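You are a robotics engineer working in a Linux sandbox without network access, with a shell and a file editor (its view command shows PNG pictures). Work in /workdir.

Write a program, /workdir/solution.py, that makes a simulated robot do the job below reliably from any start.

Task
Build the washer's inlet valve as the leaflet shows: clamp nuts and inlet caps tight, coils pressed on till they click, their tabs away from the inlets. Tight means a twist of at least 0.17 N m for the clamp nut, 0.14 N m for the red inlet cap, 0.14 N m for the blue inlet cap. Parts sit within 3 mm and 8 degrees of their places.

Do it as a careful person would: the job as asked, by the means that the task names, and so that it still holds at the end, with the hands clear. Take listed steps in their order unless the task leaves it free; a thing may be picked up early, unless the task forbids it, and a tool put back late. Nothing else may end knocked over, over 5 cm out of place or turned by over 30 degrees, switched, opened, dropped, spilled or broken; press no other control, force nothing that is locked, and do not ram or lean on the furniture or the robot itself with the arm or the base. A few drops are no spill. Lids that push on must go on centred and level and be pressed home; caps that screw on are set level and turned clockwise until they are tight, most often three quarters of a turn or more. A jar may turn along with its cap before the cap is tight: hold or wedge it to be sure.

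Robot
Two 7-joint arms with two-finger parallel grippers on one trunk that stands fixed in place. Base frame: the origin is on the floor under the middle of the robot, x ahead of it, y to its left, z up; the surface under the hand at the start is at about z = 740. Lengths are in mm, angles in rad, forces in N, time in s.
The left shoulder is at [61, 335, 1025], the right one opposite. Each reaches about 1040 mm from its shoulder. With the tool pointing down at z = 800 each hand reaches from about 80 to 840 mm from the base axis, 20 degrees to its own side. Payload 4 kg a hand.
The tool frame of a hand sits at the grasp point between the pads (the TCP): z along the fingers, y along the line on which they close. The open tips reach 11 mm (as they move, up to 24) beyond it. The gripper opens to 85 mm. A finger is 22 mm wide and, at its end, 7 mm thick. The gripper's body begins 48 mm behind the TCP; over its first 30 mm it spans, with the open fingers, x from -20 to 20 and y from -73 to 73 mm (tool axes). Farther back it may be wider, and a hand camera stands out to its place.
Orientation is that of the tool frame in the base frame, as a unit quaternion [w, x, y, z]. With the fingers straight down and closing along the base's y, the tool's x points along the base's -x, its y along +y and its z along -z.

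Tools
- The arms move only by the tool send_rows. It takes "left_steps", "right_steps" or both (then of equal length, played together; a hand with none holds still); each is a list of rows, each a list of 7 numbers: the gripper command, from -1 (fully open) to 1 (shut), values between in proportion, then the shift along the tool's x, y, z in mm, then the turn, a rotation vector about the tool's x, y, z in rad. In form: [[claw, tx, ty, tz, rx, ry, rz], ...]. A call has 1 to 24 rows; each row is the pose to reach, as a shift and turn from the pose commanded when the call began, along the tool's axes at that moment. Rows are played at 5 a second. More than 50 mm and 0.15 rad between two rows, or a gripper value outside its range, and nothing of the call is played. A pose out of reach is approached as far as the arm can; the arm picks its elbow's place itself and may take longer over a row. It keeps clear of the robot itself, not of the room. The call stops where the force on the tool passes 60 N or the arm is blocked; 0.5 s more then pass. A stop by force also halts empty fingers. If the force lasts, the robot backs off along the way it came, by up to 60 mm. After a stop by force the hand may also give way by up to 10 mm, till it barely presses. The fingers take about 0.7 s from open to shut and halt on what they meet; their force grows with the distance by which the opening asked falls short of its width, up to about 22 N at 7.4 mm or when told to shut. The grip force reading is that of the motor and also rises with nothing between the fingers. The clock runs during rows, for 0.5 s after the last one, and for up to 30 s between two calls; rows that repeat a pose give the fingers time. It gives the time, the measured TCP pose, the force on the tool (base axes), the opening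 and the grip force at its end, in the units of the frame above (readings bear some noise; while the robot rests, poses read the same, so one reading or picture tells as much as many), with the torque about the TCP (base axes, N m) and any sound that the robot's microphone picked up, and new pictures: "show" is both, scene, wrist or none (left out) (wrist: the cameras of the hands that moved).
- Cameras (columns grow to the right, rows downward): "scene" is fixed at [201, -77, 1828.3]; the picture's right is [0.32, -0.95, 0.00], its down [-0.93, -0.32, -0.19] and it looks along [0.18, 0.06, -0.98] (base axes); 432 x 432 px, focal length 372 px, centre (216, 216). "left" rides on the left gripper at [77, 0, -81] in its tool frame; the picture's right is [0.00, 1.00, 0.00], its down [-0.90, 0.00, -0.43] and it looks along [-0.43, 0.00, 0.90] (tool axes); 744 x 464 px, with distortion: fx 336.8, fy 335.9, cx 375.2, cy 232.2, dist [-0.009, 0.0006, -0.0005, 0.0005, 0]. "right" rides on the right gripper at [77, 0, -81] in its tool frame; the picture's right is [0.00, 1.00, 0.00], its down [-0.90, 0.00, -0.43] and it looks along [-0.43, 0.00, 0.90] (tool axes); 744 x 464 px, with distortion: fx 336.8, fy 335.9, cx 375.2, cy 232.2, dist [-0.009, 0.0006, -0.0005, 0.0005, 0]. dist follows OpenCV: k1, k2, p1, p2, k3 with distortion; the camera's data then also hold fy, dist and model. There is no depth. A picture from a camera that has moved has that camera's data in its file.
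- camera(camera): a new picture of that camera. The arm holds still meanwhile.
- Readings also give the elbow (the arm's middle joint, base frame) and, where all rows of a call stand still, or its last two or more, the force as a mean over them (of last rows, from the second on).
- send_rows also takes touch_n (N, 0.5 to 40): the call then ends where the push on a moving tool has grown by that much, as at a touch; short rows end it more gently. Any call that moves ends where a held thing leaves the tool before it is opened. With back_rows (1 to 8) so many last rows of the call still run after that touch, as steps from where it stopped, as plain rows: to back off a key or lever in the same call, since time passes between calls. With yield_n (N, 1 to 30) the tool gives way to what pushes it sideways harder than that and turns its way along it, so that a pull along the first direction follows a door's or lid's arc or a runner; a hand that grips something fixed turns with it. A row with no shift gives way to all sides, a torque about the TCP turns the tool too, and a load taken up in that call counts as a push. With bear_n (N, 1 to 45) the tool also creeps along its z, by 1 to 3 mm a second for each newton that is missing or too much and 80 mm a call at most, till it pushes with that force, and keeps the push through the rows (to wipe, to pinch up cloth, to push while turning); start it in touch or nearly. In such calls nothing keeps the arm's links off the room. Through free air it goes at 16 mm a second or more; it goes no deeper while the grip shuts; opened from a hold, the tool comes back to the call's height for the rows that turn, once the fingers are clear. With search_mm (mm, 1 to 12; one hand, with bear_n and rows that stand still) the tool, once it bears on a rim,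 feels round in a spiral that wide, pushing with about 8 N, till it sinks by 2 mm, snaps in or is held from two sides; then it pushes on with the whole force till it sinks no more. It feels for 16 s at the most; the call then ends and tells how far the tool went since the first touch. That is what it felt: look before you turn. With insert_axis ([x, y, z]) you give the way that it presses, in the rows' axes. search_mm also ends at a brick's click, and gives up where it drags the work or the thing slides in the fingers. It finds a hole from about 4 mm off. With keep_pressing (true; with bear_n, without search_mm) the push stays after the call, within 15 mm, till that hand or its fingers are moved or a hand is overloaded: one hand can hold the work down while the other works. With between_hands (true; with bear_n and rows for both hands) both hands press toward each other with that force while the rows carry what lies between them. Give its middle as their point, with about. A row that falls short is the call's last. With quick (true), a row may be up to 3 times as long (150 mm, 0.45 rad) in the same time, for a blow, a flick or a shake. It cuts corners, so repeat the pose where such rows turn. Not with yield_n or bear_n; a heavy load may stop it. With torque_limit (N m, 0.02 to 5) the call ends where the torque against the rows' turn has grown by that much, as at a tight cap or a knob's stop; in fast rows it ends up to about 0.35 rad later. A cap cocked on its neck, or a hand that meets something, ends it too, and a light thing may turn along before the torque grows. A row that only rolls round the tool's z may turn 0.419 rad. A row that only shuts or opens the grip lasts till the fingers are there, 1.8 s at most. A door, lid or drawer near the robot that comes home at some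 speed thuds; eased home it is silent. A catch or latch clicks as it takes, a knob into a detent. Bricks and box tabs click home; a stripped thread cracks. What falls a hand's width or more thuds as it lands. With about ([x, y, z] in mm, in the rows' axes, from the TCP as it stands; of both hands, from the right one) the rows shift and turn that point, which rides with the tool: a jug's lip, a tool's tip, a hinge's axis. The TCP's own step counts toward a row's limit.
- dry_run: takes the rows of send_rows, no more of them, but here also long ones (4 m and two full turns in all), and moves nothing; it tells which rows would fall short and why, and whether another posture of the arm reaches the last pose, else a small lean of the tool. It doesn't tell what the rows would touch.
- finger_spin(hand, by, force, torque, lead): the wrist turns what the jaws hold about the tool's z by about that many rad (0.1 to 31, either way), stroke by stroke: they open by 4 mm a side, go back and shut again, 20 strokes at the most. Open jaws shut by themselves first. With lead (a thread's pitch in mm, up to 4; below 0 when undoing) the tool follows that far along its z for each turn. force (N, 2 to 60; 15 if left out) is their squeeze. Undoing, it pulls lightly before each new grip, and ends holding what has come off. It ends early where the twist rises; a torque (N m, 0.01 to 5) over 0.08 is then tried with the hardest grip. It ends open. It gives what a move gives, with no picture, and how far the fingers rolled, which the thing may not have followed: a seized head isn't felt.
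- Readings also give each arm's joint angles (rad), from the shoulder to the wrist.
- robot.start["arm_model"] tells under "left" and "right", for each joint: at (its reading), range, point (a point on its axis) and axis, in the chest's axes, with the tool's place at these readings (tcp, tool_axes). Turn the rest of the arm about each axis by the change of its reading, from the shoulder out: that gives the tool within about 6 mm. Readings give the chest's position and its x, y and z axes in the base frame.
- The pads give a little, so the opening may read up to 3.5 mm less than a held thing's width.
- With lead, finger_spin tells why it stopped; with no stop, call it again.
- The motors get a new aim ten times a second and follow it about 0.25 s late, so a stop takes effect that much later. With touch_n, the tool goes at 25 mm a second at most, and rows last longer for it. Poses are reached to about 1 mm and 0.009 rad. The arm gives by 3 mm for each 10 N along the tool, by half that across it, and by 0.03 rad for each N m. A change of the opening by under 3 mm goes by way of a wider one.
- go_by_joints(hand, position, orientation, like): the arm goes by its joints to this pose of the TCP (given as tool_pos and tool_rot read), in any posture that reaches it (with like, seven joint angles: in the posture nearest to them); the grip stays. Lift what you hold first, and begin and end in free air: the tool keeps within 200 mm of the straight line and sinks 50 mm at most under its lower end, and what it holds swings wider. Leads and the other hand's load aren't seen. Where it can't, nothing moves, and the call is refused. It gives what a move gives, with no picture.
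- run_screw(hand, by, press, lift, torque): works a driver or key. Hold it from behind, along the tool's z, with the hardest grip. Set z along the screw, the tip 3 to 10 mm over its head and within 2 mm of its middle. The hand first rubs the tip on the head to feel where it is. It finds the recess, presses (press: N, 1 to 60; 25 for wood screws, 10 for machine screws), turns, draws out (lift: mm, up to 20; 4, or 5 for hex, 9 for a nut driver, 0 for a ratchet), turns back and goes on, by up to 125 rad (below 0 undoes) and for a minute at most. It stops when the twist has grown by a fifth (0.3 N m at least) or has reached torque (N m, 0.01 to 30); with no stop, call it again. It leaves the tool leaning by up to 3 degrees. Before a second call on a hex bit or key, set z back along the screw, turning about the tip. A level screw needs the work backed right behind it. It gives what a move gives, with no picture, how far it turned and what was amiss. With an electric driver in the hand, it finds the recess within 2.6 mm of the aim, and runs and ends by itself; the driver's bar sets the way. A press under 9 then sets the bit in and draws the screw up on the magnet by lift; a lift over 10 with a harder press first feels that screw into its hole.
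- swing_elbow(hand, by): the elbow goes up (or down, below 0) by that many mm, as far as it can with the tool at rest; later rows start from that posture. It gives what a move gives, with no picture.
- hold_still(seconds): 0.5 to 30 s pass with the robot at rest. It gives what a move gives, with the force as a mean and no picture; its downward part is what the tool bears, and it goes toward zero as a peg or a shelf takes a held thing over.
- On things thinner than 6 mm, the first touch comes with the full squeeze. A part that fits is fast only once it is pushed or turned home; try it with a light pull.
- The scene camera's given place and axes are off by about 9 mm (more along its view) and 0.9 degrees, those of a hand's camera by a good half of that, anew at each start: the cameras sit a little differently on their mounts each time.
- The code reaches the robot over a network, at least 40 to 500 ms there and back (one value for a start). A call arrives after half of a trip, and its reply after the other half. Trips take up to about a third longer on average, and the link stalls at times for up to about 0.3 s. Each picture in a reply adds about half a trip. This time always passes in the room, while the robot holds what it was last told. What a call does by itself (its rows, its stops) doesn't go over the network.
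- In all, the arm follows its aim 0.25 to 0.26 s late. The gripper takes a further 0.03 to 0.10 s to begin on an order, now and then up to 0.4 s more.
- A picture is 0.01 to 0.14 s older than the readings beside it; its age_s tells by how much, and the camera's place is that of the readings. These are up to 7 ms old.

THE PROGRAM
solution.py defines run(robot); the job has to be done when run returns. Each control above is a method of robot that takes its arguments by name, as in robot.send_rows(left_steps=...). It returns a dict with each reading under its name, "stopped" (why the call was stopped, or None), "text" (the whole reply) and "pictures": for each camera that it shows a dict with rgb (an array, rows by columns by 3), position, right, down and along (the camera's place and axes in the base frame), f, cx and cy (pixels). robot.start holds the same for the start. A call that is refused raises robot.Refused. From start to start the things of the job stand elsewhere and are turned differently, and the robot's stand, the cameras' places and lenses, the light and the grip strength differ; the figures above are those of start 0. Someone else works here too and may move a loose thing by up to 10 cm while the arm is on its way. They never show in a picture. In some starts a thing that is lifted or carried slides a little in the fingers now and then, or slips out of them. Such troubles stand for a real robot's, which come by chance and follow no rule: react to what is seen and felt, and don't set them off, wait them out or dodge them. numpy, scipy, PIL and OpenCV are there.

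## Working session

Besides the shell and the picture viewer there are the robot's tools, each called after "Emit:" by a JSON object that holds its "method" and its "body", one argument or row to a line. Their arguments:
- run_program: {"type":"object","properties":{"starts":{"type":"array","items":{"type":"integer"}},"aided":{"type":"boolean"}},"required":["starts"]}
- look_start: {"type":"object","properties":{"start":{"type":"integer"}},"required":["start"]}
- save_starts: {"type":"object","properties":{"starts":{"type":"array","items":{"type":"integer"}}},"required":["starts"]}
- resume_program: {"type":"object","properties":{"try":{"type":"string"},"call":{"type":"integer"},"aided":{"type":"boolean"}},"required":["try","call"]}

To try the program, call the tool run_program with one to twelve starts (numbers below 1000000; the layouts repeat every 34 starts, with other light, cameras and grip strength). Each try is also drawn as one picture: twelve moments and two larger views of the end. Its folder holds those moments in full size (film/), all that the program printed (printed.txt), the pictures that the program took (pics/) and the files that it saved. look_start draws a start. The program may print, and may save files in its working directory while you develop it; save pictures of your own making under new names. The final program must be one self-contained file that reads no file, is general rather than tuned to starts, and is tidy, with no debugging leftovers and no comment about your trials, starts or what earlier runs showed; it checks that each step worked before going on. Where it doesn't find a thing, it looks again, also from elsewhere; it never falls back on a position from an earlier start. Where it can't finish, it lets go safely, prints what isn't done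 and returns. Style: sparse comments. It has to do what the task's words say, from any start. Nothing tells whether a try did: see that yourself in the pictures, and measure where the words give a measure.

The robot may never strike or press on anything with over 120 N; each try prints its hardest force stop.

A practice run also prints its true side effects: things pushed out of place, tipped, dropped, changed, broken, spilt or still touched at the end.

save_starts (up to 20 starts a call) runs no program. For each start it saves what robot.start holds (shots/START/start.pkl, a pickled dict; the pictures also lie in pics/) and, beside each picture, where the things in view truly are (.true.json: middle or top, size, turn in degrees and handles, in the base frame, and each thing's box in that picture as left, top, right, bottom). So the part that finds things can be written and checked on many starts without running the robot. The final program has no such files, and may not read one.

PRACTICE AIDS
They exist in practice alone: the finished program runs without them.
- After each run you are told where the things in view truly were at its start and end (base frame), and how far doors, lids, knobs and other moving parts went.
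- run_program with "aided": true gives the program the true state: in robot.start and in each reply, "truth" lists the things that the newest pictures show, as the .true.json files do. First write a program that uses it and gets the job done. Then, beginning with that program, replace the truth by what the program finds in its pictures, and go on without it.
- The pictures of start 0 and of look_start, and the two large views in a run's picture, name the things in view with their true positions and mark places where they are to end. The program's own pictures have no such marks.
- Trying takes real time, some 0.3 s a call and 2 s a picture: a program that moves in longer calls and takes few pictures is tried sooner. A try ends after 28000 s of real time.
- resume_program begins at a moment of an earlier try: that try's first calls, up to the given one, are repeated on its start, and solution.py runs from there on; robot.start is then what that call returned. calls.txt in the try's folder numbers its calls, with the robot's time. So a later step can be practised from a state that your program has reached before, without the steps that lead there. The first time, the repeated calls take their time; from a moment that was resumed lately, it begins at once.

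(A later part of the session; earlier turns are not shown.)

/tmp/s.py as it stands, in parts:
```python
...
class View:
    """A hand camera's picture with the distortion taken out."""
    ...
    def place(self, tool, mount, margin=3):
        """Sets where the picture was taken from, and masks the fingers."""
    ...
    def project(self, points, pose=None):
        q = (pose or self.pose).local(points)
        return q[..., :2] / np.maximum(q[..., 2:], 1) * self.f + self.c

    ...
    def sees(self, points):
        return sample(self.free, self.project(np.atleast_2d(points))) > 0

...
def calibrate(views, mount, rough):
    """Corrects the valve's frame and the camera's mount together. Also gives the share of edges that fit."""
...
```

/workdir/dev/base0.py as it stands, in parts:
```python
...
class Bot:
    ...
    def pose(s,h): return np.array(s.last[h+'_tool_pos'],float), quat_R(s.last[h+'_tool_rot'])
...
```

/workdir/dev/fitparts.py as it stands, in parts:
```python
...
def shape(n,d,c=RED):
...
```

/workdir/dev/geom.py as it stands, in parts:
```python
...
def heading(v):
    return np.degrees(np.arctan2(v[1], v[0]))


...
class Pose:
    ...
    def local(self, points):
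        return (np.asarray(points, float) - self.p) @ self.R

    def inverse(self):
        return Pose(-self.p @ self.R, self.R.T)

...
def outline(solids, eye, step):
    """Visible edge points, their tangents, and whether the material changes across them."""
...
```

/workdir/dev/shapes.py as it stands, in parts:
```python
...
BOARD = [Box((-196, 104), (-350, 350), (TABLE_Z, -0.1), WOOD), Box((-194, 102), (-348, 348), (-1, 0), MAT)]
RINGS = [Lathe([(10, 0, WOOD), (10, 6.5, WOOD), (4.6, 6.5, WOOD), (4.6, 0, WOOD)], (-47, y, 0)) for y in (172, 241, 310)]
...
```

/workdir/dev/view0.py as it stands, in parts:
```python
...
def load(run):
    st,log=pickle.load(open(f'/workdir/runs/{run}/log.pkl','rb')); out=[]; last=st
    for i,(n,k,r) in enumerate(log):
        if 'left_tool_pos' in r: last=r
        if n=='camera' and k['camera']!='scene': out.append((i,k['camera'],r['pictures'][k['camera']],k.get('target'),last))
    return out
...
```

Emit:
{"method": "run_program", "body": {
  "starts": [1,2,4,6,7,8,16,19,21,25,28,33]
}}

```text
start 1: the program ran to its end; ended at 91 s after 82 calls; force stops 0; side effects: none; picture: runs/013_start1/film.png
truly, at the start (base frame, mm): rubber diaphragm middle [548.0, 199.0, 752.0], turned 52.0 degrees; steel plunger middle [550.0, 140.0, 752.0], turned -76.0 degrees; plunger guide middle [336.0, 322.0, 774.0], turned -113.0 degrees; rubber diaphragm middle [449.0, 219.0, 758.0], turned -32.0 degrees; steel plunger middle [553.0, 42.0, 744.0], turned 86.0 degrees; plunger guide middle [534.0, 390.0, 774.0], turned -180.0 degrees; rubber diaphragm middle [273.0, 343.0, 758.0], turned -179.0 degrees; steel plunger middle [464.0, 466.0, 752.0], turned 175.0 degrees; plunger guide middle [557.0, 284.0,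 762.0], turned 171.0 degrees; retainer plate middle [242.0, 186.0, 752.0], turned -89.0 degrees; filter screen middle [539.0, -104.0, 764.0], turned -120.0 degrees; filter screen middle [345.0, -252.0, 764.0], turned 171.0 degrees; red solenoid coil middle [413.0, -317.0, 753.0], turned 106.0 degrees; green solenoid coil middle [376.0, -99.0, 765.0], turned 51.0 degrees; blue solenoid coil middle [461.0, -136.0, 765.0], turned 175.0 degrees; clamp nut middle [271.0, 10.0, 762.0], turned -94.0 degrees
truly, at the end (base frame, mm): rubber diaphragm middle [548.0, 199.0, 752.0], turned 52.0 degrees; plunger guide middle [336.0, 322.0, 774.0], turned -113.0 degrees; rubber diaphragm middle [449.0, 219.0, 758.0], turned -32.0 degrees; plunger guide middle [534.0, 390.0, 774.0], turned -180.0 degrees; rubber diaphragm middle [273.0, 343.0, 758.0], turned -179.0 degrees; steel plunger middle [464.0, 466.0, 752.0], turned 175.0 degrees; plunger guide middle [557.0, 284.0, 762.0], turned 171.0 degrees; retainer plate middle [242.0, 186.0, 752.0], turned -89.0 degrees; filter screen middle [539.0, -104.0, 764.0], turned -120.0 degrees; filter screen middle [345.0, -252.0, 764.0], turned 171.0 degrees; red solenoid coil middle [413.0, -317.0, 753.0], turned 106.0 degrees; green solenoid coil middle [376.0, -99.0, 765.0], turned 51.0 degrees; blue solenoid coil middle [461.0, -136.0, 765.0], turned 175.0 degrees; clamp nut middle [271.0, 10.0, 762.0], turned -94.0 degrees; red inlet cap middle [464.0, -210.0, 768.0], turned 13.0 degrees; clamp nut middle [560.0, -182.0, 750.0], turned 101.0 degrees
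[434.4   55.76 752.  ] -0.28280640854645794 0.60319495 2.388502779
[-0.82  0.03 -0.37  1.78  0.02  1.33  2.02]
[-0.52  0.02 -0.05  1.79 -0.    1.33  2.04]
left [435.98  60.1  751.26] -0.5924158890075836 [ 3.65 -0.08  0.73] [-0.23  0.2   0.37] 0.658863680015163 1.2152302020000003
left [435.92  59.9  751.64] -0.2170334637440189 [2.91 0.33 0.22] [-0.18  0.4   0.01] 0.577188024297548 0.9435110739999999 12
right [435.92  59.9  752.01] -0.27203007690248354 [-0.81 -0.58 -5.59] [-0.48 -0.32  0.51] 0.6309653883123146 1.285374429
right [435.97  59.94 752.31] -0.03488852951947505 [-1.51 -0.35 -6.16] [-0.49 -0.16  0.28] 0.5860167893140633 0.8310886789999996 12
MB 160

start 2: the program ran to its end; ended at 101 s after 81 calls; force stops 0; side effects: none; picture: runs/013_start2/film.png
truly, at the start (base frame, mm): rubber diaphragm middle [601.0, 499.0, 746.0], turned -133.0 degrees; steel plunger middle [441.0, 137.0, 764.0], turned -134.0 degrees; plunger guide middle [589.0, 421.0, 774.0], turned -108.0 degrees; rubber diaphragm middle [500.0, 307.0, 758.0], turned 139.0 degrees; steel plunger middle [648.0, 305.0, 764.0], turned -169.0 degrees; plunger guide middle [418.0, 268.0, 767.0], turned 83.0 degrees; rubber diaphragm middle [718.0, 374.0, 758.0], turned 84.0 degrees; steel plunger middle [473.0, 236.0, 764.0], turned 124.0 degrees; plunger guide middle [673.0, 372.0, 774.0], turned 88.0 degrees; retainer plate middle [490.0, 110.0, 758.0], turned -90.0 degrees; filter screen middle [440.0, -275.0, 752.0], turned -115.0 degrees; filter screen middle [526.0, -35.0, 764.0], turned -162.0 degrees; red solenoid coil middle [781.0, -160.0, 753.0], turned -78.0 degrees; green solenoid coil middle [693.0, -266.0, 753.0], turned 31.0 degrees; blue solenoid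 coil middle [634.0, -130.0, 765.0], turned -31.0 degrees; clamp nut middle [764.0, -65.0, 750.0], turned 167.0 degrees
truly, at the end (base frame, mm): rubber diaphragm middle [601.0, 499.0, 746.0], turned -133.0 degrees; steel plunger middle [441.0, 137.0, 764.0], turned -134.0 degrees; plunger guide middle [589.0, 421.0, 774.0], turned -108.0 degrees; rubber diaphragm middle [500.0, 307.0, 758.0], turned 139.0 degrees; steel plunger middle [648.0, 305.0, 764.0], turned -169.0 degrees; plunger guide middle [418.0, 268.0, 767.0], turned 83.0 degrees; rubber diaphragm middle [718.0, 374.0, 758.0], turned 84.0 degrees; steel plunger middle [473.0, 236.0, 764.0], turned 124.0 degrees; plunger guide middle [673.0, 372.0, 774.0], turned 88.0 degrees; retainer plate middle [490.0, 110.0, 758.0], turned -90.0 degrees; filter screen middle [440.0, -275.0, 752.0], turned -115.0 degrees; filter screen middle [526.0, -35.0, 764.0], turned -162.0 degrees; red solenoid coil middle [781.0, -160.0, 753.0], turned -78.0 degrees; green solenoid coil middle [693.0, -266.0, 753.0], turned 31.0 degrees; blue solenoid coil middle [634.0, -130.0, 765.0], turned -31.0 degrees; clamp nut middle [764.0, -65.0, 750.0], turned 167.0 degrees
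[630.45 104.02 752.  ] -0.6498069534562511 0.5511337 2.757348461
[-0.64  0.02 -0.17  1.79  0.01  1.33  2.05]
[-0.34  0.02  0.14  1.8  -0.01  1.32  2.04]
left [636.02 109.76 751.46] -0.4309052556676399 [6.4  3.92 2.75] [-0.22 -0.16  0.24] 0.6678919181059397 1.2907130290000004
left [636.17 109.8  752.37] -0.15967408273680064 [5.72 4.41 2.1 ] [-0.18  0.03  0.  ] 0.6000075854987382 0.8989126409999999 12
right [636.08 110.05 750.62] -0.35945765704957117 [ 2.66 -5.8   2.58] [-0.68 -0.32  0.19] 0.6915230231031344 1.3616303499999995
right [635.83 110.16 751.39] -0.15211799971054185 [ 2.53 -5.64  2.  ] [-0.76 -0.32 -0.03] 0.6314356025902963 1.0323010749999995 12
MB 160

start 4: the program ran to its end; ended at 86 s after 81 calls; force stops 0; side effects: none; picture: runs/013_start4/film.png
truly, at the start (base frame, mm): rubber diaphragm middle [470.0, 226.0, 758.0], turned 101.0 degrees; steel plunger middle [455.0, 360.0, 752.0], turned 103.0 degrees; plunger guide middle [374.0, 133.0, 774.0], turned -176.0 degrees; rubber diaphragm middle [398.0, 272.0, 758.0], turned 28.0 degrees; steel plunger middle [328.0, 214.0, 752.0], turned 66.0 degrees; plunger guide middle [541.0, 332.0, 762.0], turned 119.0 degrees; rubber diaphragm middle [664.0, 234.0, 746.0], turned -107.0 degrees; steel plunger middle [550.0, 237.0, 764.0], turned -100.0 degrees; plunger guide middle [663.0, 0.0, 766.0], turned -52.0 degrees; retainer plate middle [361.0, -144.0, 758.0], turned 90.0 degrees; filter screen middle [534.0, -341.0, 764.0], turned 102.0 degrees; filter screen middle [402.0, -302.0, 764.0], turned -40.0 degrees; red solenoid coil middle [429.0, -71.0, 765.0], turned -94.0 degrees; green solenoid coil middle [663.0, -90.0, 753.0], turned -121.0 degrees; blue solenoid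 coil middle [538.0, -218.0, 765.0], turned -16.0 degrees; clamp nut middle [611.0, -428.0, 750.0], turned 14.0 degrees
truly, at the end (base frame, mm): rubber diaphragm middle [470.0, 226.0, 758.0], turned 101.0 degrees; steel plunger middle [455.0, 360.0, 752.0], turned 103.0 degrees; plunger guide middle [374.0, 133.0, 774.0], turned -176.0 degrees; rubber diaphragm middle [398.0, 272.0, 758.0], turned 28.0 degrees; steel plunger middle [328.0, 214.0, 752.0], turned 66.0 degrees; plunger guide middle [541.0, 332.0, 762.0], turned 119.0 degrees; rubber diaphragm middle [664.0, 234.0, 746.0], turned -107.0 degrees; steel plunger middle [550.0, 237.0, 764.0], turned -100.0 degrees; plunger guide middle [663.0, 0.0, 766.0], turned -52.0 degrees; retainer plate middle [361.0, -144.0, 758.0], turned 90.0 degrees; filter screen middle [534.0, -341.0, 764.0], turned 102.0 degrees; filter screen middle [402.0, -302.0, 764.0], turned -40.0 degrees; red solenoid coil middle [429.0, -71.0, 765.0], turned -94.0 degrees; green solenoid coil middle [663.0, -90.0, 753.0], turned -121.0 degrees; blue solenoid coil middle [538.0, -218.0, 765.0], turned -16.0 degrees; clamp nut middle [611.0, -428.0, 750.0], turned 14.0 degrees
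[537.11 -38.72 752.  ] -0.7946173275702263 0.47264856 2.837072684
[-0.44  0.02  0.03  1.8  -0.01  1.32  2.06]
[-0.55  0.02 -0.08  1.8   0.    1.32  2.02]
left [535.91 -40.02 751.98] 0.10529409299397527 [ 3.48 -1.    9.82] [ 0.02  0.25 -0.  ] 0.6807818960577038 1.345034585
left [535.92 -40.08 751.97] 0.0061565535763362655 [ 3.66 -1.04  9.4 ] [-0.    0.18  0.09] 0.6029685301775356 1.0444871560000006 12
right [535.87 -39.9  751.55] 0.3379714460759912 [-4.87  0.01 -4.67] [ 0.04 -0.38 -0.43] 0.6756324925273576 1.374411353000001
off 5.0580666863270825
right [535.8  -39.72 751.4 ] 0.1991704589519184 [-3.94  0.   -4.66] [ 0.07 -0.62 -0.37] 0.6340674522603927 1.0184562859999993 12
MB 160

start 6: the program ran to its end; ended at 107 s after 81 calls; force stops 0; side effects: none; picture: runs/013_start6/film.png
truly, at the start (base frame, mm): rubber diaphragm middle [675.0, 131.0, 746.0], turned -135.0 degrees; steel plunger middle [451.0, 297.0, 764.0], turned 95.0 degrees; plunger guide middle [445.0, 354.0, 762.0], turned 107.0 degrees; rubber diaphragm middle [499.0, 291.0, 758.0], turned -131.0 degrees; steel plunger middle [512.0, 250.0, 764.0], turned 5.0 degrees; plunger guide middle [661.0, 217.0, 767.0], turned -163.0 degrees; rubber diaphragm middle [360.0, 165.0, 758.0], turned -13.0 degrees; steel plunger middle [449.0, 36.0, 764.0], turned -133.0 degrees; plunger guide middle [442.0, 199.0, 774.0], turned 129.0 degrees; retainer plate middle [376.0, -94.0, 758.0], turned -61.0 degrees; filter screen middle [490.0, -226.0, 764.0], turned 176.0 degrees; filter screen middle [661.0, -82.0, 752.0], turned 44.0 degrees; red solenoid coil middle [442.0, -411.0, 753.0], turned 175.0 degrees; green solenoid coil middle [577.0, -408.0, 753.0], turned -122.0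 degrees; blue solenoid coil middle [626.0, -280.0, 765.0], turned -4.0 degrees; clamp nut middle [351.0, -231.0, 762.0], turned 75.0 degrees
truly, at the end (base frame, mm): rubber diaphragm middle [675.0, 131.0, 746.0], turned -135.0 degrees; steel plunger middle [451.0, 297.0, 764.0], turned 95.0 degrees; plunger guide middle [445.0, 354.0, 762.0], turned 107.0 degrees; rubber diaphragm middle [499.0, 291.0, 758.0], turned -131.0 degrees; steel plunger middle [512.0, 250.0, 764.0], turned 5.0 degrees; plunger guide middle [661.0, 217.0, 767.0], turned -163.0 degrees; rubber diaphragm middle [360.0, 165.0, 758.0], turned -13.0 degrees; retainer plate middle [376.0, -94.0, 758.0], turned -61.0 degrees; filter screen middle [661.0, -82.0, 752.0], turned 44.0 degrees; red solenoid coil middle [442.0, -411.0, 753.0], turned 175.0 degrees; green solenoid coil middle [577.0, -408.0, 753.0], turned -122.0 degrees; blue solenoid coil middle [626.0, -280.0, 765.0], turned -4.0 degrees; clamp nut middle [351.0, -231.0, 762.0], turned 75.0 degrees; red inlet cap middle [537.0, -194.0, 768.0], turned 93.0 degrees; clamp nut middle [657.0, -2.0, 750.0], turned 29.0 degrees; blue inlet cap middle [683.0, -202.0, 757.0], turned 91.0 degrees
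[537.61 -37.26 752.  ] -0.530871993433643 0.5157776 2.627324957
[-0.71  0.02 -0.24  1.79  0.    1.33  2.05]
[-0.57  0.02 -0.1   1.79  0.    1.33  2.03]
left [535.89 -39.94 751.75] 0.14495780993669602 [-4.18  0.11 -0.36] [-0.    0.5  -0.23] 0.7181864206721292 1.0567862570000002
left [535.85 -39.8  752.22] 0.07583806968684698 [-4.28  0.32 -0.7 ] [-0.01  0.52 -0.12] 0.652184836280058 0.8995985969999998 12
right [535.67 -39.84 752.24] 0.37572040274093704 [-5.9  -6.69  4.78] [ 0.08  0.33 -0.03] 0.7042218763868253 1.393534914
right [535.63 -39.91 752.6 ] 0.1181246053615631 [-4.89 -6.72  4.31] [0.04 0.06 0.22] 0.6346521503227842 0.9548234480000009 12
MB 160

start 7: the program ran to its end; ended at 131 s after 82 calls; force stops 0; side effects: none; picture: runs/013_start7/film.png
truly, at the start (base frame, mm): rubber diaphragm middle [479.0, 468.0, 746.0], turned 104.0 degrees; steel plunger middle [722.0, 388.0, 752.0], turned 120.0 degrees; plunger guide middle [745.0, 197.0, 752.0], turned -76.0 degrees; rubber diaphragm middle [398.0, 438.0, 746.0], turned -105.0 degrees; steel plunger middle [699.0, 131.0, 752.0], turned 14.0 degrees; plunger guide middle [469.0, 245.0, 774.0], turned 102.0 degrees; rubber diaphragm middle [698.0, 29.0, 752.0], turned -4.0 degrees; steel plunger middle [590.0, 380.0, 764.0], turned 112.0 degrees; plunger guide middle [461.0, 348.0, 774.0], turned 162.0 degrees; retainer plate middle [393.0, 129.0, 752.0], turned 90.0 degrees; filter screen middle [489.0, -251.0, 764.0], turned -32.0 degrees; filter screen middle [506.0, -152.0, 764.0], turned -178.0 degrees; red solenoid coil middle [727.0, -163.0, 753.0], turned 97.0 degrees; green solenoid coil middle [522.0, -314.0, 753.0], turned -89.0 degrees; blue solenoid coil middle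 [506.0, -203.0, 765.0], turned -79.0 degrees; clamp nut middle [366.0, -300.0, 750.0], turned 55.0 degrees
truly, at the end (base frame, mm): rubber diaphragm middle [479.0, 468.0, 746.0], turned 104.0 degrees; steel plunger middle [722.0, 388.0, 752.0], turned 120.0 degrees; rubber diaphragm middle [398.0, 438.0, 746.0], turned -105.0 degrees; plunger guide middle [469.0, 245.0, 774.0], turned 102.0 degrees; steel plunger middle [590.0, 380.0, 764.0], turned 112.0 degrees; plunger guide middle [461.0, 348.0, 774.0], turned 162.0 degrees; retainer plate middle [393.0, 129.0, 752.0], turned 90.0 degrees; filter screen middle [489.0, -251.0, 764.0], turned -32.0 degrees; red solenoid coil middle [727.0, -163.0, 753.0], turned 97.0 degrees; green solenoid coil middle [522.0, -314.0, 753.0], turned -89.0 degrees; blue solenoid coil middle [506.0, -203.0, 765.0], turned -79.0 degrees; clamp nut middle [366.0, -300.0, 750.0], turned 55.0 degrees; red inlet cap middle [461.0, 71.0, 768.0], turned -51.0 degrees; blue inlet cap middle [420.0, -286.0, 768.0], turned 38.0 degrees
[588.74  59.42 752.  ] 1.8819670296126023 0.5266294 2.432908588
[ 0.14  0.    0.61  1.81 -0.    1.32  2.01]
[-0.35  0.02  0.13  1.8  -0.01  1.33  2.08]
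left [585.8   59.98 751.94] -0.9227727466266076 [ 5.94 -0.04  0.62] [-0.38 -0.91  0.9 ] 0.6814209484289743 1.0933052410000004
left [585.76  59.96 751.72] -0.5793027319399887 [ 5.5  -0.23  0.76] [-0.39 -0.8   0.58] 0.5568441643344291 0.8450071389999998 12
right [586.07  59.82 751.3 ] -0.4361600803380916 [ 4.16 -6.11 -5.24] [ 0.11 -0.42  0.31] 0.7246608855347643 1.3371324180000004
off 5.548172082198282
right [586.01  59.85 751.48] -0.1437949661716275 [ 3.28 -5.68 -5.61] [ 0.19 -0.22  0.03] 0.6703988278357552 0.803540396999999 12
MB 160

start 8: the program ran to its end; ended at 101 s after 81 calls; force stops 0; side effects: none; picture: runs/013_start8/film.png
truly, at the start (base frame, mm): rubber diaphragm middle [337.0, 365.0, 746.0], turned -9.0 degrees; steel plunger middle [528.0, 128.0, 764.0], turned -163.0 degrees; plunger guide middle [448.0, 133.0, 774.0], turned -24.0 degrees; rubber diaphragm middle [454.0, 227.0, 758.0], turned 70.0 degrees; steel plunger middle [559.0, 277.0, 764.0], turned 75.0 degrees; plunger guide middle [660.0, 256.0, 762.0], turned 40.0 degrees; rubber diaphragm middle [646.0, 340.0, 746.0], turned -102.0 degrees; steel plunger middle [351.0, 318.0, 752.0], turned -68.0 degrees; plunger guide middle [433.0, 331.0, 767.0], turned -170.0 degrees; retainer plate middle [390.0, -40.0, 758.0], turned -90.0 degrees; filter screen middle [367.0, -323.0, 764.0], turned -80.0 degrees; filter screen middle [631.0, -155.0, 764.0], turned 44.0 degrees; red solenoid coil middle [324.0, -267.0, 753.0], turned -14.0 degrees; green solenoid coil middle [403.0, -234.0, 765.0], turned 174.0 degrees; blue solenoid coil middle [553.0, -296.0, 765.0], turned -54.0 degrees; clamp nut middle [327.0, -84.0, 750.0], turned -163.0 degrees
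truly, at the end (base frame, mm): rubber diaphragm middle [337.0, 365.0, 746.0], turned -9.0 degrees; steel plunger middle [528.0, 128.0, 764.0], turned -163.0 degrees; plunger guide middle [448.0, 133.0, 774.0], turned -24.0 degrees; rubber diaphragm middle [454.0, 227.0, 758.0], turned 70.0 degrees; steel plunger middle [559.0, 277.0, 764.0], turned 75.0 degrees; plunger guide middle [660.0, 256.0, 762.0], turned 40.0 degrees; rubber diaphragm middle [646.0, 340.0, 746.0], turned -102.0 degrees; steel plunger middle [351.0, 318.0, 752.0], turned -68.0 degrees; plunger guide middle [433.0, 331.0, 767.0], turned -170.0 degrees; retainer plate middle [390.0, -40.0, 758.0], turned -90.0 degrees; filter screen middle [367.0, -323.0, 764.0], turned -80.0 degrees; filter screen middle [631.0, -155.0, 764.0], turned 44.0 degrees; red solenoid coil middle [324.0, -267.0, 753.0], turned -14.0 degrees; green solenoid coil middle [403.0, -234.0, 765.0], turned 174.0 degrees; blue solenoid coil middle [553.0, -296.0, 765.0], turned -54.0 degrees; clamp nut middle [327.0, -84.0, 750.0], turned -163.0 degrees
[533.72 -35.46 752.  ] -0.1358744158387562 0.5843989 2.539197389
[-0.74  0.02 -0.27  1.79  0.01  1.32  2.04]
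[-1.04  0.04 -0.58  1.79  0.01  1.32  2.03]
off 5.020905545162345
left [535.72 -39.73 752.07] -0.4214873819016776 [  2.06   0.76 -11.46] [-0.34 -0.04  0.02] 0.6912761523356394 1.2455427420000005
off 5.157708366876812
left [535.63 -39.82 752.19] -0.1554733175117152 [  1.17   1.45 -11.76] [-0.18  0.19 -0.24] 0.6298271353830386 0.950716999 12
off 5.807627902826912
right [535.88 -39.61 751.48] -0.23628936009454538 [-2.32  2.21  3.7 ] [ 0.16 -0.06  0.28] 0.6942013956699066 1.4066455810000003
off 5.847627348516544
off 5.049111409543684
off 5.166348619637338
right [535.78 -39.53 751.59] -0.07520333618984654 [-2.51  2.25  3.61] [ 0.17 -0.    0.1 ] 0.642584499766104 1.0667885790000007 12
MB 160

start 16: the program ran to its end; ended at 97 s after 81 calls; force stops 0; side effects: none; picture: runs/013_start16/film.png
truly, at the start (base frame, mm): rubber diaphragm middle [419.0, 48.0, 746.0], turned -153.0 degrees; steel plunger middle [444.0, 197.0, 764.0], turned 103.0 degrees; plunger guide middle [514.0, 385.0, 762.0], turned 152.0 degrees; rubber diaphragm middle [523.0, 184.0, 758.0], turned 159.0 degrees; steel plunger middle [606.0, 384.0, 752.0], turned -144.0 degrees; plunger guide middle [479.0, 313.0, 774.0], turned -13.0 degrees; rubber diaphragm middle [417.0, -105.0, 746.0], turned -9.0 degrees; steel plunger middle [782.0, 320.0, 752.0], turned 51.0 degrees; plunger guide middle [620.0, 196.0, 774.0], turned -98.0 degrees; retainer plate middle [490.0, 10.0, 758.0], turned -90.0 degrees; filter screen middle [523.0, -258.0, 764.0], turned 77.0 degrees; filter screen middle [684.0, -210.0, 764.0], turned 119.0 degrees; red solenoid coil middle [471.0, -363.0, 753.0], turned 30.0 degrees; green solenoid coil middle [734.0, -371.0, 756.0], turned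 10.0 degrees; blue solenoid coil middle [776.0, 36.0, 756.0], turned 93.0 degrees; clamp nut middle [549.0, -384.0, 750.0], turned 177.0 degrees
truly, at the end (base frame, mm): rubber diaphragm middle [419.0, 48.0, 746.0], turned -153.0 degrees; plunger guide middle [514.0, 385.0, 762.0], turned 152.0 degrees; rubber diaphragm middle [523.0, 184.0, 758.0], turned 159.0 degrees; steel plunger middle [606.0, 384.0, 752.0], turned -144.0 degrees; plunger guide middle [479.0, 313.0, 774.0], turned -13.0 degrees; rubber diaphragm middle [417.0, -105.0, 746.0], turned -9.0 degrees; steel plunger middle [782.0, 320.0, 752.0], turned 51.0 degrees; plunger guide middle [620.0, 196.0, 774.0], turned -98.0 degrees; retainer plate middle [490.0, 10.0, 758.0], turned -90.0 degrees; filter screen middle [523.0, -258.0, 764.0], turned 77.0 degrees; filter screen middle [684.0, -210.0, 764.0], turned 119.0 degrees; red solenoid coil middle [471.0, -363.0, 753.0], turned 30.0 degrees; green solenoid coil middle [734.0, -371.0, 756.0], turned 10.0 degrees; blue solenoid coil middle [776.0, 36.0, 756.0], turned 93.0 degrees; clamp nut middle [549.0, -384.0, 750.0], turned 177.0 degrees; red inlet cap middle [469.0, -202.0, 768.0], turned -33.0 degrees
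[632.86   2.53 752.  ] -1.516482540537634 0.38358378 2.532956311
[-0.54  0.02 -0.07  1.79  0.    1.33  2.06]
[-0.65  0.02 -0.18  1.8   0.    1.32  2.02]
off 5.887945340317424
left [636.05   9.84 751.27] -0.6046394993760389 [ 2.72  1.09 15.98] [ 0.11 -0.04 -0.04] 0.680801003601996 0.9562135420000004
off 5.536000706327334
off 5.605850387444011
off 6.713581439575115
left [635.94   9.93 751.55] -0.20312645954151476 [ 1.82  1.1  15.69] [ 0.07  0.22 -0.45] 0.6021917310645063 0.8898086489999999 12
right [635.76  10.08 751.67] -0.24337025141130697 [ 0.33 -0.67 -4.61] [0.4  0.03 0.08] 0.7250362709076416 1.3566189670000002
off 5.400137787928086
right [635.77  10.07 751.93] -0.058390104992148674 [-0.06 -0.46 -4.96] [ 0.41  0.13 -0.11] 0.6715156043042108 0.9461735109999996 12
MB 160

start 19: the program ran to its end; ended at 119 s after 80 calls; force stops 0; side effects: none; picture: runs/013_start19/film.png
truly, at the start (base frame, mm): rubber diaphragm middle [698.0, 141.0, 752.0], turned 115.0 degrees; steel plunger middle [548.0, 289.0, 764.0], turned 11.0 degrees; plunger guide middle [709.0, 216.0, 762.0], turned 154.0 degrees; rubber diaphragm middle [380.0, 322.0, 752.0], turned 118.0 degrees; steel plunger middle [728.0, 54.0, 752.0], turned -129.0 degrees; plunger guide middle [491.0, 419.0, 752.0], turned -148.0 degrees; rubber diaphragm middle [569.0, 372.0, 752.0], turned 178.0 degrees; steel plunger middle [536.0, 232.0, 764.0], turned -27.0 degrees; plunger guide middle [619.0, 420.0, 762.0], turned 81.0 degrees; retainer plate middle [482.0, 38.0, 758.0], turned -92.0 degrees; filter screen middle [366.0, 70.0, 751.0], turned 85.0 degrees; filter screen middle [478.0, -324.0, 764.0], turned 173.0 degrees; red solenoid coil middle [684.0, -229.0, 765.0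], turned 15.0 degrees; green solenoid coil middle [377.0, -126.0, 761.0], turned -130.0 degrees; blue solenoid coil middle [530.0, -300.0, 765.0], turned -179.0 degrees; clamp nut middle [586.0, -189.0, 762.0], turned -43.0 degrees
truly, at the end (base frame, mm): rubber diaphragm middle [698.0, 141.0, 752.0], turned 115.0 degrees; steel plunger middle [548.0, 289.0, 764.0], turned 11.0 degrees; plunger guide middle [709.0, 216.0, 762.0], turned 154.0 degrees; rubber diaphragm middle [380.0, 322.0, 752.0], turned 118.0 degrees; plunger guide middle [491.0, 419.0, 752.0], turned -148.0 degrees; rubber diaphragm middle [569.0, 372.0, 752.0], turned 178.0 degrees; steel plunger middle [536.0, 232.0, 764.0], turned -27.0 degrees; plunger guide middle [619.0, 420.0, 762.0], turned 81.0 degrees; retainer plate middle [482.0, 38.0, 758.0], turned -92.0 degrees; filter screen middle [366.0, 70.0, 751.0], turned 85.0 degrees; filter screen middle [478.0, -324.0, 764.0], turned 173.0 degrees; green solenoid coil middle [377.0, -126.0, 761.0], turned -130.0 degrees; blue solenoid coil middle [530.0, -300.0, 765.0], turned -179.0 degrees; clamp nut middle [586.0, -189.0, 762.0], turned -43.0 degrees; red inlet cap middle [520.0, -218.0, 768.0], turned 115.0 degrees; clamp nut middle [392.0, -190.0, 762.0], turned -45.0 degrees
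[582.34   8.74 752.  ] -0.2981154671277742 0.49664342 2.376399683
[-0.97  0.04 -0.52  1.78  0.02  1.33  2.02]
[-0.51  0.02 -0.04  1.79  0.    1.34  2.04]
left [586.3   10.04 752.35] -0.7275972714784811 [ 5.33  0.74 -1.13] [-0.63 -0.07 -0.13] 0.6727099203467327 1.2705548869999994
off 6.457177552374581
off 6.069218093789921
left [586.13  10.11 752.46] -0.32346704082795585 [ 4.47  0.87 -1.34] [-0.61  0.16 -0.53] 0.5772498178648432 0.9906929599999996 12
right [586.14   9.85 752.31] -0.9389909722449842 [ 4.55 -3.18  2.22] [-0.57 -0.88  0.32] 0.7036877623379911 1.154197065
right [586.07  10.04 752.42] -0.4982172484654962 [ 4.05 -3.18  2.17] [-0.58 -0.75 -0.14] 0.5923097781258949 0.8213936900000007 12
MB 160

start 21: the program ran to its end; ended at 128 s after 83 calls; force stops 0; side effects: none; picture: runs/013_start21/film.png
truly, at the start (base frame, mm): rubber diaphragm middle [612.0, 504.0, 746.0], turned -51.0 degrees; steel plunger middle [343.0, 476.0, 752.0], turned -10.0 degrees; plunger guide middle [347.0, 244.0, 774.0], turned 161.0 degrees; rubber diaphragm middle [650.0, 194.0, 752.0], turned 15.0 degrees; steel plunger middle [460.0, 474.0, 752.0], turned 99.0 degrees; plunger guide middle [450.0, 320.0, 774.0], turned 42.0 degrees; rubber diaphragm middle [663.0, 141.0, 746.0], turned -49.0 degrees; steel plunger middle [419.0, 490.0, 752.0], turned 172.0 degrees; plunger guide middle [669.0, 301.0, 762.0], turned -114.0 degrees; retainer plate middle [400.0, 46.0, 758.0], turned -95.0 degrees; filter screen middle [384.0, -177.0, 764.0], turned 94.0 degrees; filter screen middle [348.0, -252.0, 752.0], turned 177.0 degrees; red solenoid coil middle [571.0, -285.0, 753.0], turned -73.0 degrees; green solenoid coil middle [509.0, -174.0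, 765.0], turned -42.0 degrees; blue solenoid coil middle [549.0, -82.0, 765.0], turned 154.0 degrees; clamp nut middle [343.0, -208.0, 762.0], turned 1.0 degrees
truly, at the end (base frame, mm): rubber diaphragm middle [612.0, 504.0, 746.0], turned -51.0 degrees; steel plunger middle [343.0, 476.0, 752.0], turned -10.0 degrees; plunger guide middle [347.0, 244.0, 774.0], turned 161.0 degrees; rubber diaphragm middle [650.0, 194.0, 752.0], turned 15.0 degrees; steel plunger middle [460.0, 474.0, 752.0], turned 99.0 degrees; plunger guide middle [450.0, 320.0, 774.0], turned 42.0 degrees; rubber diaphragm middle [663.0, 141.0, 746.0], turned -49.0 degrees; steel plunger middle [419.0, 490.0, 752.0], turned 172.0 degrees; plunger guide middle [669.0, 301.0, 762.0], turned -114.0 degrees; retainer plate middle [400.0, 46.0, 758.0], turned -95.0 degrees; green solenoid coil middle [509.0, -174.0, 765.0], turned -42.0 degrees; blue solenoid coil middle [549.0, -82.0, 765.0], turned 154.0 degrees; clamp nut middle [662.0, 58.0, 750.0], turned 136.0 degrees
[532.01 106.33 752.  ] -0.4806553353529983 0.5906552 2.844952327
[-0.14  0.1  -0.05  1.64  0.01  1.4  -2.02]
[-0.15  0.01  0.32  1.8  -0.    1.32  2.03]
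left [535.81 109.85 751.51] -0.9346314955037951 [0.95 2.21 0.72] [-0.21 -0.12  0.46] 0.723047413678529 1.3978238380000003
left [535.71 109.79 751.64] -0.6071883621731099 [0.25 2.27 0.67] [-0.21  0.07  0.16] 0.5954966656861628 1.0871333090000004 12
right [535.75 109.9  752.17] 0.8221115507910608 [-2.18 -0.99 -6.68] [-0.43  0.65 -0.45] 0.7174523597438481 1.3970221570000003
right [535.85 109.84 752.09] 0.24388711405844757 [-0.85 -0.86 -6.87] [-0.38  0.3   0.07] 0.6500607923153112 0.9094270599999987 12
MB 160

start 25: the program ran to its end; ended at 118 s after 81 calls; force stops 0; side effects: none; picture: runs/013_start25/film.png
truly, at the start (base frame, mm): rubber diaphragm middle [487.0, 186.0, 758.0], turned -12.0 degrees; steel plunger middle [320.0, 203.0, 752.0], turned 101.0 degrees; plunger guide middle [660.0, 198.0, 762.0], turned 145.0 degrees; rubber diaphragm middle [534.0, 159.0, 758.0], turned 105.0 degrees; steel plunger middle [453.0, -16.0, 764.0], turned -157.0 degrees; plunger guide middle [628.0, 71.0, 774.0], turned -25.0 degrees; rubber diaphragm middle [650.0, -117.0, 752.0], turned -109.0 degrees; steel plunger middle [666.0, -171.0, 752.0], turned -117.0 degrees; plunger guide middle [657.0, 273.0, 762.0], turned 61.0 degrees; retainer plate middle [357.0, -103.0, 758.0], turned 85.0 degrees; filter screen middle [431.0, -319.0, 764.0], turned 115.0 degrees; filter screen middle [447.0, -394.0, 764.0], turned -168.0 degrees; red solenoid coil middle [625.0, -337.0, 765.0], turned -18.0 degrees; green solenoid coil middle [570.0, -485.0, 753.0], turned -62.0 degrees; blue solenoid coil middle [665.0, -411.0, 753.0], turned 122.0 degrees; clamp nut middle [441.0, -89.0, 762.0], turned 27.0 degrees
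truly, at the end (base frame, mm): rubber diaphragm middle [487.0, 186.0, 758.0], turned -12.0 degrees; steel plunger middle [320.0, 203.0, 752.0], turned 101.0 degrees; plunger guide middle [660.0, 198.0, 762.0], turned 145.0 degrees; rubber diaphragm middle [534.0, 159.0, 758.0], turned 105.0 degrees; steel plunger middle [453.0, -16.0, 764.0], turned -157.0 degrees; plunger guide middle [628.0, 71.0, 774.0], turned -25.0 degrees; plunger guide middle [657.0, 273.0, 762.0], turned 61.0 degrees; retainer plate middle [357.0, -103.0, 758.0], turned 85.0 degrees; filter screen middle [431.0, -319.0, 764.0], turned 115.0 degrees; filter screen middle [447.0, -394.0, 764.0], turned -168.0 degrees; red solenoid coil middle [625.0, -337.0, 765.0], turned -18.0 degrees; green solenoid coil middle [570.0, -485.0, 753.0], turned -62.0 degrees; blue solenoid coil middle [665.0, -411.0, 753.0], turned 122.0 degrees; clamp nut middle [441.0, -89.0, 762.0], turned 27.0 degrees; red inlet cap middle [498.0, -359.0, 768.0], turned 138.0 degrees; clamp nut middle [414.0, -231.0, 762.0], turned 87.0 degrees
[536.44 -95.83 752.  ] 0.2699137534203384 0.48570496 2.8120631019999998
[-0.45  0.01  0.02  1.8  -0.    1.33  2.04]
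[-0.84  0.03 -0.38  1.79  0.01  1.33  2.03]
left [536.08 -89.79 752.63] 0.25819533459147886 [ 2.39 -1.59  5.13] [-0.18  0.42 -0.03] 0.6565130438303441 1.332241802
left [535.95 -89.85 752.25] 0.06069369849894722 [ 2.72 -1.84  5.28] [-0.22  0.34  0.2 ] 0.591731302639155 0.9203633269999996 12
off 5.310334655510201
right [535.87 -89.95 752.19] -0.43118537685149 [2.64 0.18 3.64] [-0.18 -0.62  0.17] 0.6938356686789945 1.2341434080000004
right [535.9  -89.92 752.16] -0.10785342902612056 [2.22 0.13 3.47] [-0.21 -0.5  -0.18] 0.6435060634741355 0.8615414819999998 12
MB 160

start 28: the program ran to its end; ended at 108 s after 81 calls; force stops 0; side effects: none; picture: runs/013_start28/film.png
truly, at the start (base frame, mm): rubber diaphragm middle [458.0, 275.0, 758.0], turned -78.0 degrees; steel plunger middle [736.0, 215.0, 752.0], turned 12.0 degrees; plunger guide middle [570.0, 244.0, 774.0], turned 108.0 degrees; rubber diaphragm middle [457.0, 391.0, 746.0], turned -174.0 degrees; steel plunger middle [621.0, 379.0, 752.0], turned 121.0 degrees; plunger guide middle [746.0, 157.0, 752.0], turned -96.0 degrees; rubber diaphragm middle [417.0, 232.0, 758.0], turned -6.0 degrees; steel plunger middle [677.0, 309.0, 764.0], turned -41.0 degrees; plunger guide middle [371.0, 147.0, 767.0], turned -161.0 degrees; retainer plate middle [461.0, 41.0, 758.0], turned 92.0 degrees; filter screen middle [600.0, -373.0, 752.0], turned -77.0 degrees; filter screen middle [496.0, -270.0, 764.0], turned 57.0 degrees; red solenoid coil middle [426.0, -188.0, 765.0], turned -23.0 degrees; green solenoid coil middle [435.0, -110.0, 765.0], turned -129.0 degrees; blue solenoid coil middle [713.0, -198.0, 753.0], turned 159.0 degrees; clamp nut middle [372.0, -353.0, 750.0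], turned -165.0 degrees
truly, at the end (base frame, mm): rubber diaphragm middle [458.0, 275.0, 758.0], turned -78.0 degrees; steel plunger middle [736.0, 215.0, 752.0], turned 12.0 degrees; plunger guide middle [570.0, 244.0, 774.0], turned 108.0 degrees; rubber diaphragm middle [457.0, 391.0, 746.0], turned -174.0 degrees; steel plunger middle [621.0, 379.0, 752.0], turned 121.0 degrees; plunger guide middle [746.0, 157.0, 752.0], turned -96.0 degrees; rubber diaphragm middle [417.0, 232.0, 758.0], turned -6.0 degrees; steel plunger middle [677.0, 309.0, 764.0], turned -41.0 degrees; plunger guide middle [371.0, 147.0, 767.0], turned -161.0 degrees; retainer plate middle [461.0, 41.0, 758.0], turned 92.0 degrees; filter screen middle [600.0, -373.0, 752.0], turned -77.0 degrees; filter screen middle [496.0, -270.0, 764.0], turned 57.0 degrees; red solenoid coil middle [426.0, -188.0, 765.0], turned -23.0 degrees; green solenoid coil middle [435.0, -110.0, 765.0], turned -129.0 degrees; blue solenoid coil middle [713.0, -198.0, 753.0], turned 159.0 degrees; clamp nut middle [372.0, -353.0, 750.0], turned -165.0 degrees
[590.58  15.66 752.  ] 0.434098194620391 0.5795883 2.4685314099999998
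[-0.63  0.02 -0.16  1.8   0.    1.32  2.04]
[-0.67  0.03 -0.2   1.79  0.01  1.33  2.04]
left [586.3    9.92 752.46] 0.2587759108735705 [-6.08 -3.94  4.8 ] [-0.05 -0.5  -0.14] 0.726409349525467 1.0871347740000004
left [586.03   9.95 752.53] 0.11051373381362227 [-5.62 -3.98  4.68] [-0.05 -0.61  0.03] 0.6669038617198599 0.8932944219999994 12
right [586.09   9.88 751.51] 0.4445014716841618 [-9.25 -7.07 -4.29] [-0.34  0.55 -0.35] 0.7076322754019979 1.260989252
right [585.91   9.92 751.91] 0.13963949017556554 [-8.14 -6.92 -4.72] [-0.33  0.26 -0.07] 0.6453798078990372 1.013519404000001 12
MB 160

start 33: the program ran to its end; ended at 121 s after 80 calls; force stops 0; side effects: none; picture: runs/013_start33/film.png
truly, at the start (base frame, mm): rubber diaphragm middle [364.0, 221.0, 746.0], turned 88.0 degrees; steel plunger middle [518.0, 305.0, 764.0], turned 161.0 degrees; plunger guide middle [382.0, 489.0, 762.0], turned 32.0 degrees; rubber diaphragm middle [579.0, 381.0, 758.0], turned -135.0 degrees; steel plunger middle [671.0, 177.0, 764.0], turned 88.0 degrees; plunger guide middle [370.0, 294.0, 762.0], turned -27.0 degrees; rubber diaphragm middle [375.0, 113.0, 746.0], turned 120.0 degrees; steel plunger middle [497.0, 154.0, 764.0], turned 112.0 degrees; plunger guide middle [551.0, 482.0, 762.0], turned 66.0 degrees; retainer plate middle [440.0, 110.0, 758.0], turned -90.0 degrees; filter screen middle [380.0, 65.0, 752.0], turned 124.0 degrees; filter screen middle [718.0, 83.0, 752.0], turned 101.0 degrees; red solenoid coil middle [412.0, -207.0, 765.0], turned 34.0 degrees; green solenoid coil middle [720.0, -83.0, 753.0], turned -92.0 degrees; blue solenoid coil middle [559.0, -262.0, 753.0], turned -22.0 degrees; clamp nut middle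 [397.0, -285.0, 750.0], turned -107.0 degrees
truly, at the end (base frame, mm): rubber diaphragm middle [364.0, 221.0, 746.0], turned 88.0 degrees; plunger guide middle [382.0, 489.0, 762.0], turned 32.0 degrees; rubber diaphragm middle [579.0, 381.0, 758.0], turned -135.0 degrees; plunger guide middle [370.0, 294.0, 762.0], turned -27.0 degrees; plunger guide middle [551.0, 482.0, 762.0], turned 66.0 degrees; retainer plate middle [440.0, 110.0, 758.0], turned -90.0 degrees; filter screen middle [718.0, 83.0, 752.0], turned 101.0 degrees; green solenoid coil middle [720.0, -83.0, 753.0], turned -92.0 degrees; blue solenoid coil middle [559.0, -262.0, 753.0], turned -22.0 degrees; red inlet cap middle [645.0, -121.0, 768.0], turned 94.0 degrees; clamp nut middle [681.0, -211.0, 762.0], turned 140.0 degrees; blue inlet cap middle [678.0, -267.0, 756.0], turned 149.0 degrees
[592.42 113.62 752.  ] -0.2878588176203291 0.573431 2.691409073
[-0.54  0.02 -0.07  1.79 -0.    1.33  2.04]
[-0.33  0.02  0.14  1.8  -0.    1.33  2.03]
left [585.92 110.04 752.39] -0.1958105088808717 [ 0.23 -1.69 -6.94] [ 0.51 -0.42  0.55] 0.7222953141622503 1.2777521900000002
off 5.316236825802321
off 6.493308821321463
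left [585.79 109.95 752.1 ] -0.16423750146224747 [ 0.06 -1.83 -6.8 ] [ 0.53 -0.37  0.5 ] 0.6677897631618194 1.000915849 12
right [586.17 109.94 751.93] 0.23932794421541578 [-3.2  -3.51 -0.69] [ 0.46  0.18 -0.34] 0.7240223204072949 1.4299628220000002
right [586.01 110.09 752.37] 0.11799257970445147 [-2.61 -3.2  -1.22] [ 0.46  0.01 -0.2 ] 0.6585936587461679 0.8818183099999999 12
MB 160
```

```bash
cd /workdir/dev; cat > data.py <<'E'
import os; os.environ['OMP_NUM_THREADS']=os.environ['OPENBLAS_NUM_THREADS']='1'
from room import *
import pickle,glob,json,time,sys
np.set_printoptions(precision=2,suppress=True,linewidth=200)
RUNS={int(d.split('start')[1]):d for d in sorted(glob.glob('/workdir/runs/01[23]_start*'))}
TV=np.load('/workdir/dev/truevalves.npy')
def unpack(d,mount):
    v=View.__new__(View); v.rgb=cv2.imdecode(d['png'],1); v.f,v.c,v.gap=d['f'],d['c'],d['gap']; v.size=v.rgb.shape[1::-1]
    return v.place(Pose(*d['tool']),mount)
def survey(s,cal=True):
    L=pickle.load(open(RUNS[s]+'/survey.pkl','rb')); out={}
    C=pickle.load(open('/workdir/dev/cal2.pkl','rb')) if cal else None
    for h,d in L.items():
        m=Pose(*d['mount']); f=Pose(*d['frame']); V=[unpack(x,m) for x in d['views']]
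        if cal:
            ch,m=C[s,h]; f=f@ch
            for v in V: v.place(ch.inverse()@v.tool,m)
        out[h]=(f,m,V)
    return out
def truth(s):
    T={}
    for c in ('scene','left','right'):
        for t in json.load(open(f'/workdir/shots/{s%34}/pics/000_{c}.true.json'))['things']:
            if 'valve' not in t['name']: T[(t['name'],*t['centre'])]=dict(t,c=np.array(t['centre'])-[*TV[s%34],752])
    return list(T.values())
def crop(v,centre,half,px=200,P=(),img=None,gamma=0.8):
    u=v.project(np.array(centre,float)); s=px/(2*half*v.f[0]/v.pose.local(centre)[2])
    A=np.array([[1/s,0,u[0]-px/2/s],[0,1/s,u[1]-px/2/s]])
    im=cv2.warpAffine(v.rgb[...,::-1] if img is None else img,A,(px,px),flags=cv2.INTER_CUBIC|cv2.WARP_INVERSE_MAP)
    im=(255*(im/255.)**gamma).astype('uint8')
    if im.ndim==2: im=np.dstack([im]*3)
    if len(P):
        for q in (v.project(P)-u)*s+px/2:
            if abs(q).max()<2*px: cv2.circle(im,tuple(int(x*16) for x in q),10,(255,0,255),-1,cv2.LINE_AA,4)
    return np.ascontiguousarray(im[::-1,::-1])
def grid(T,n,name='/workdir/tmp/a.png'):
    T=list(T)
    while len(T)%n: T.append(T[0]*0)
    cv2.imwrite(name,np.vstack([np.hstack(T[i:i+n]) for i in range(0,len(T),n)]))
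E
cat > t1.py <<'E'
from data import *
T=[]
for s in (4,6):
    S=survey(s,False); V=S['left'][2][1:]+S['right'][2][1:]
    for c in ((-196,350,0),(104,350,0),(104,-350,0),(-196,-350,0),(-196,0,0),(104,150,0),(-47,172,3),(-47,241,3),(-47,310,3),(-237,437,-12)):
        v=min([v for v in V if v.sees(np.array(c))[0]],key=lambda v:np.linalg.norm(v.pose.p-c))
        T.append(crop(v,c,20,290,np.vstack([outline(BOARD+RINGS,v.pose.p,3)[0],[c]])))
grid(T,5)
for s in (7,21,19):
    for h,(f,m,V) in survey(s,False).items():
        o=[]
        for k in range(5):
            ch,m,fit=calibrate(V[1:],m,False); f=f@ch
            for v in V: v.place(ch.inverse()@v.tool,m)
            o.append(heading(f.R[:,0]))
        print(s,h,np.array(o),f.p,fit)
E
python3 t1.py
```

```text
7 left [-0.21 -0.09 -0.07 -0.07 -0.07] [585.78  59.89 752.27] 0.6300090368188607
7 right [-0.08 -0.06 -0.05 -0.05 -0.04] [585.99  59.85 751.58] 0.6697809283760064
21 left [-0.22 -0.12 -0.11 -0.11 -0.11] [535.67 109.76 752.29] 0.651395180596924
21 right [0.14 0.08 0.06 0.06 0.06] [535.82 109.87 752.19] 0.6630706410585987
19 left [-0.13 -0.07 -0.04 -0.01  0.02] [586.12  10.12 752.56] 0.6237907668815678
19 right [-0.13 -0.07 -0.06 -0.05 -0.05] [586.09  10.03 751.97] 0.6678980772172614
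```

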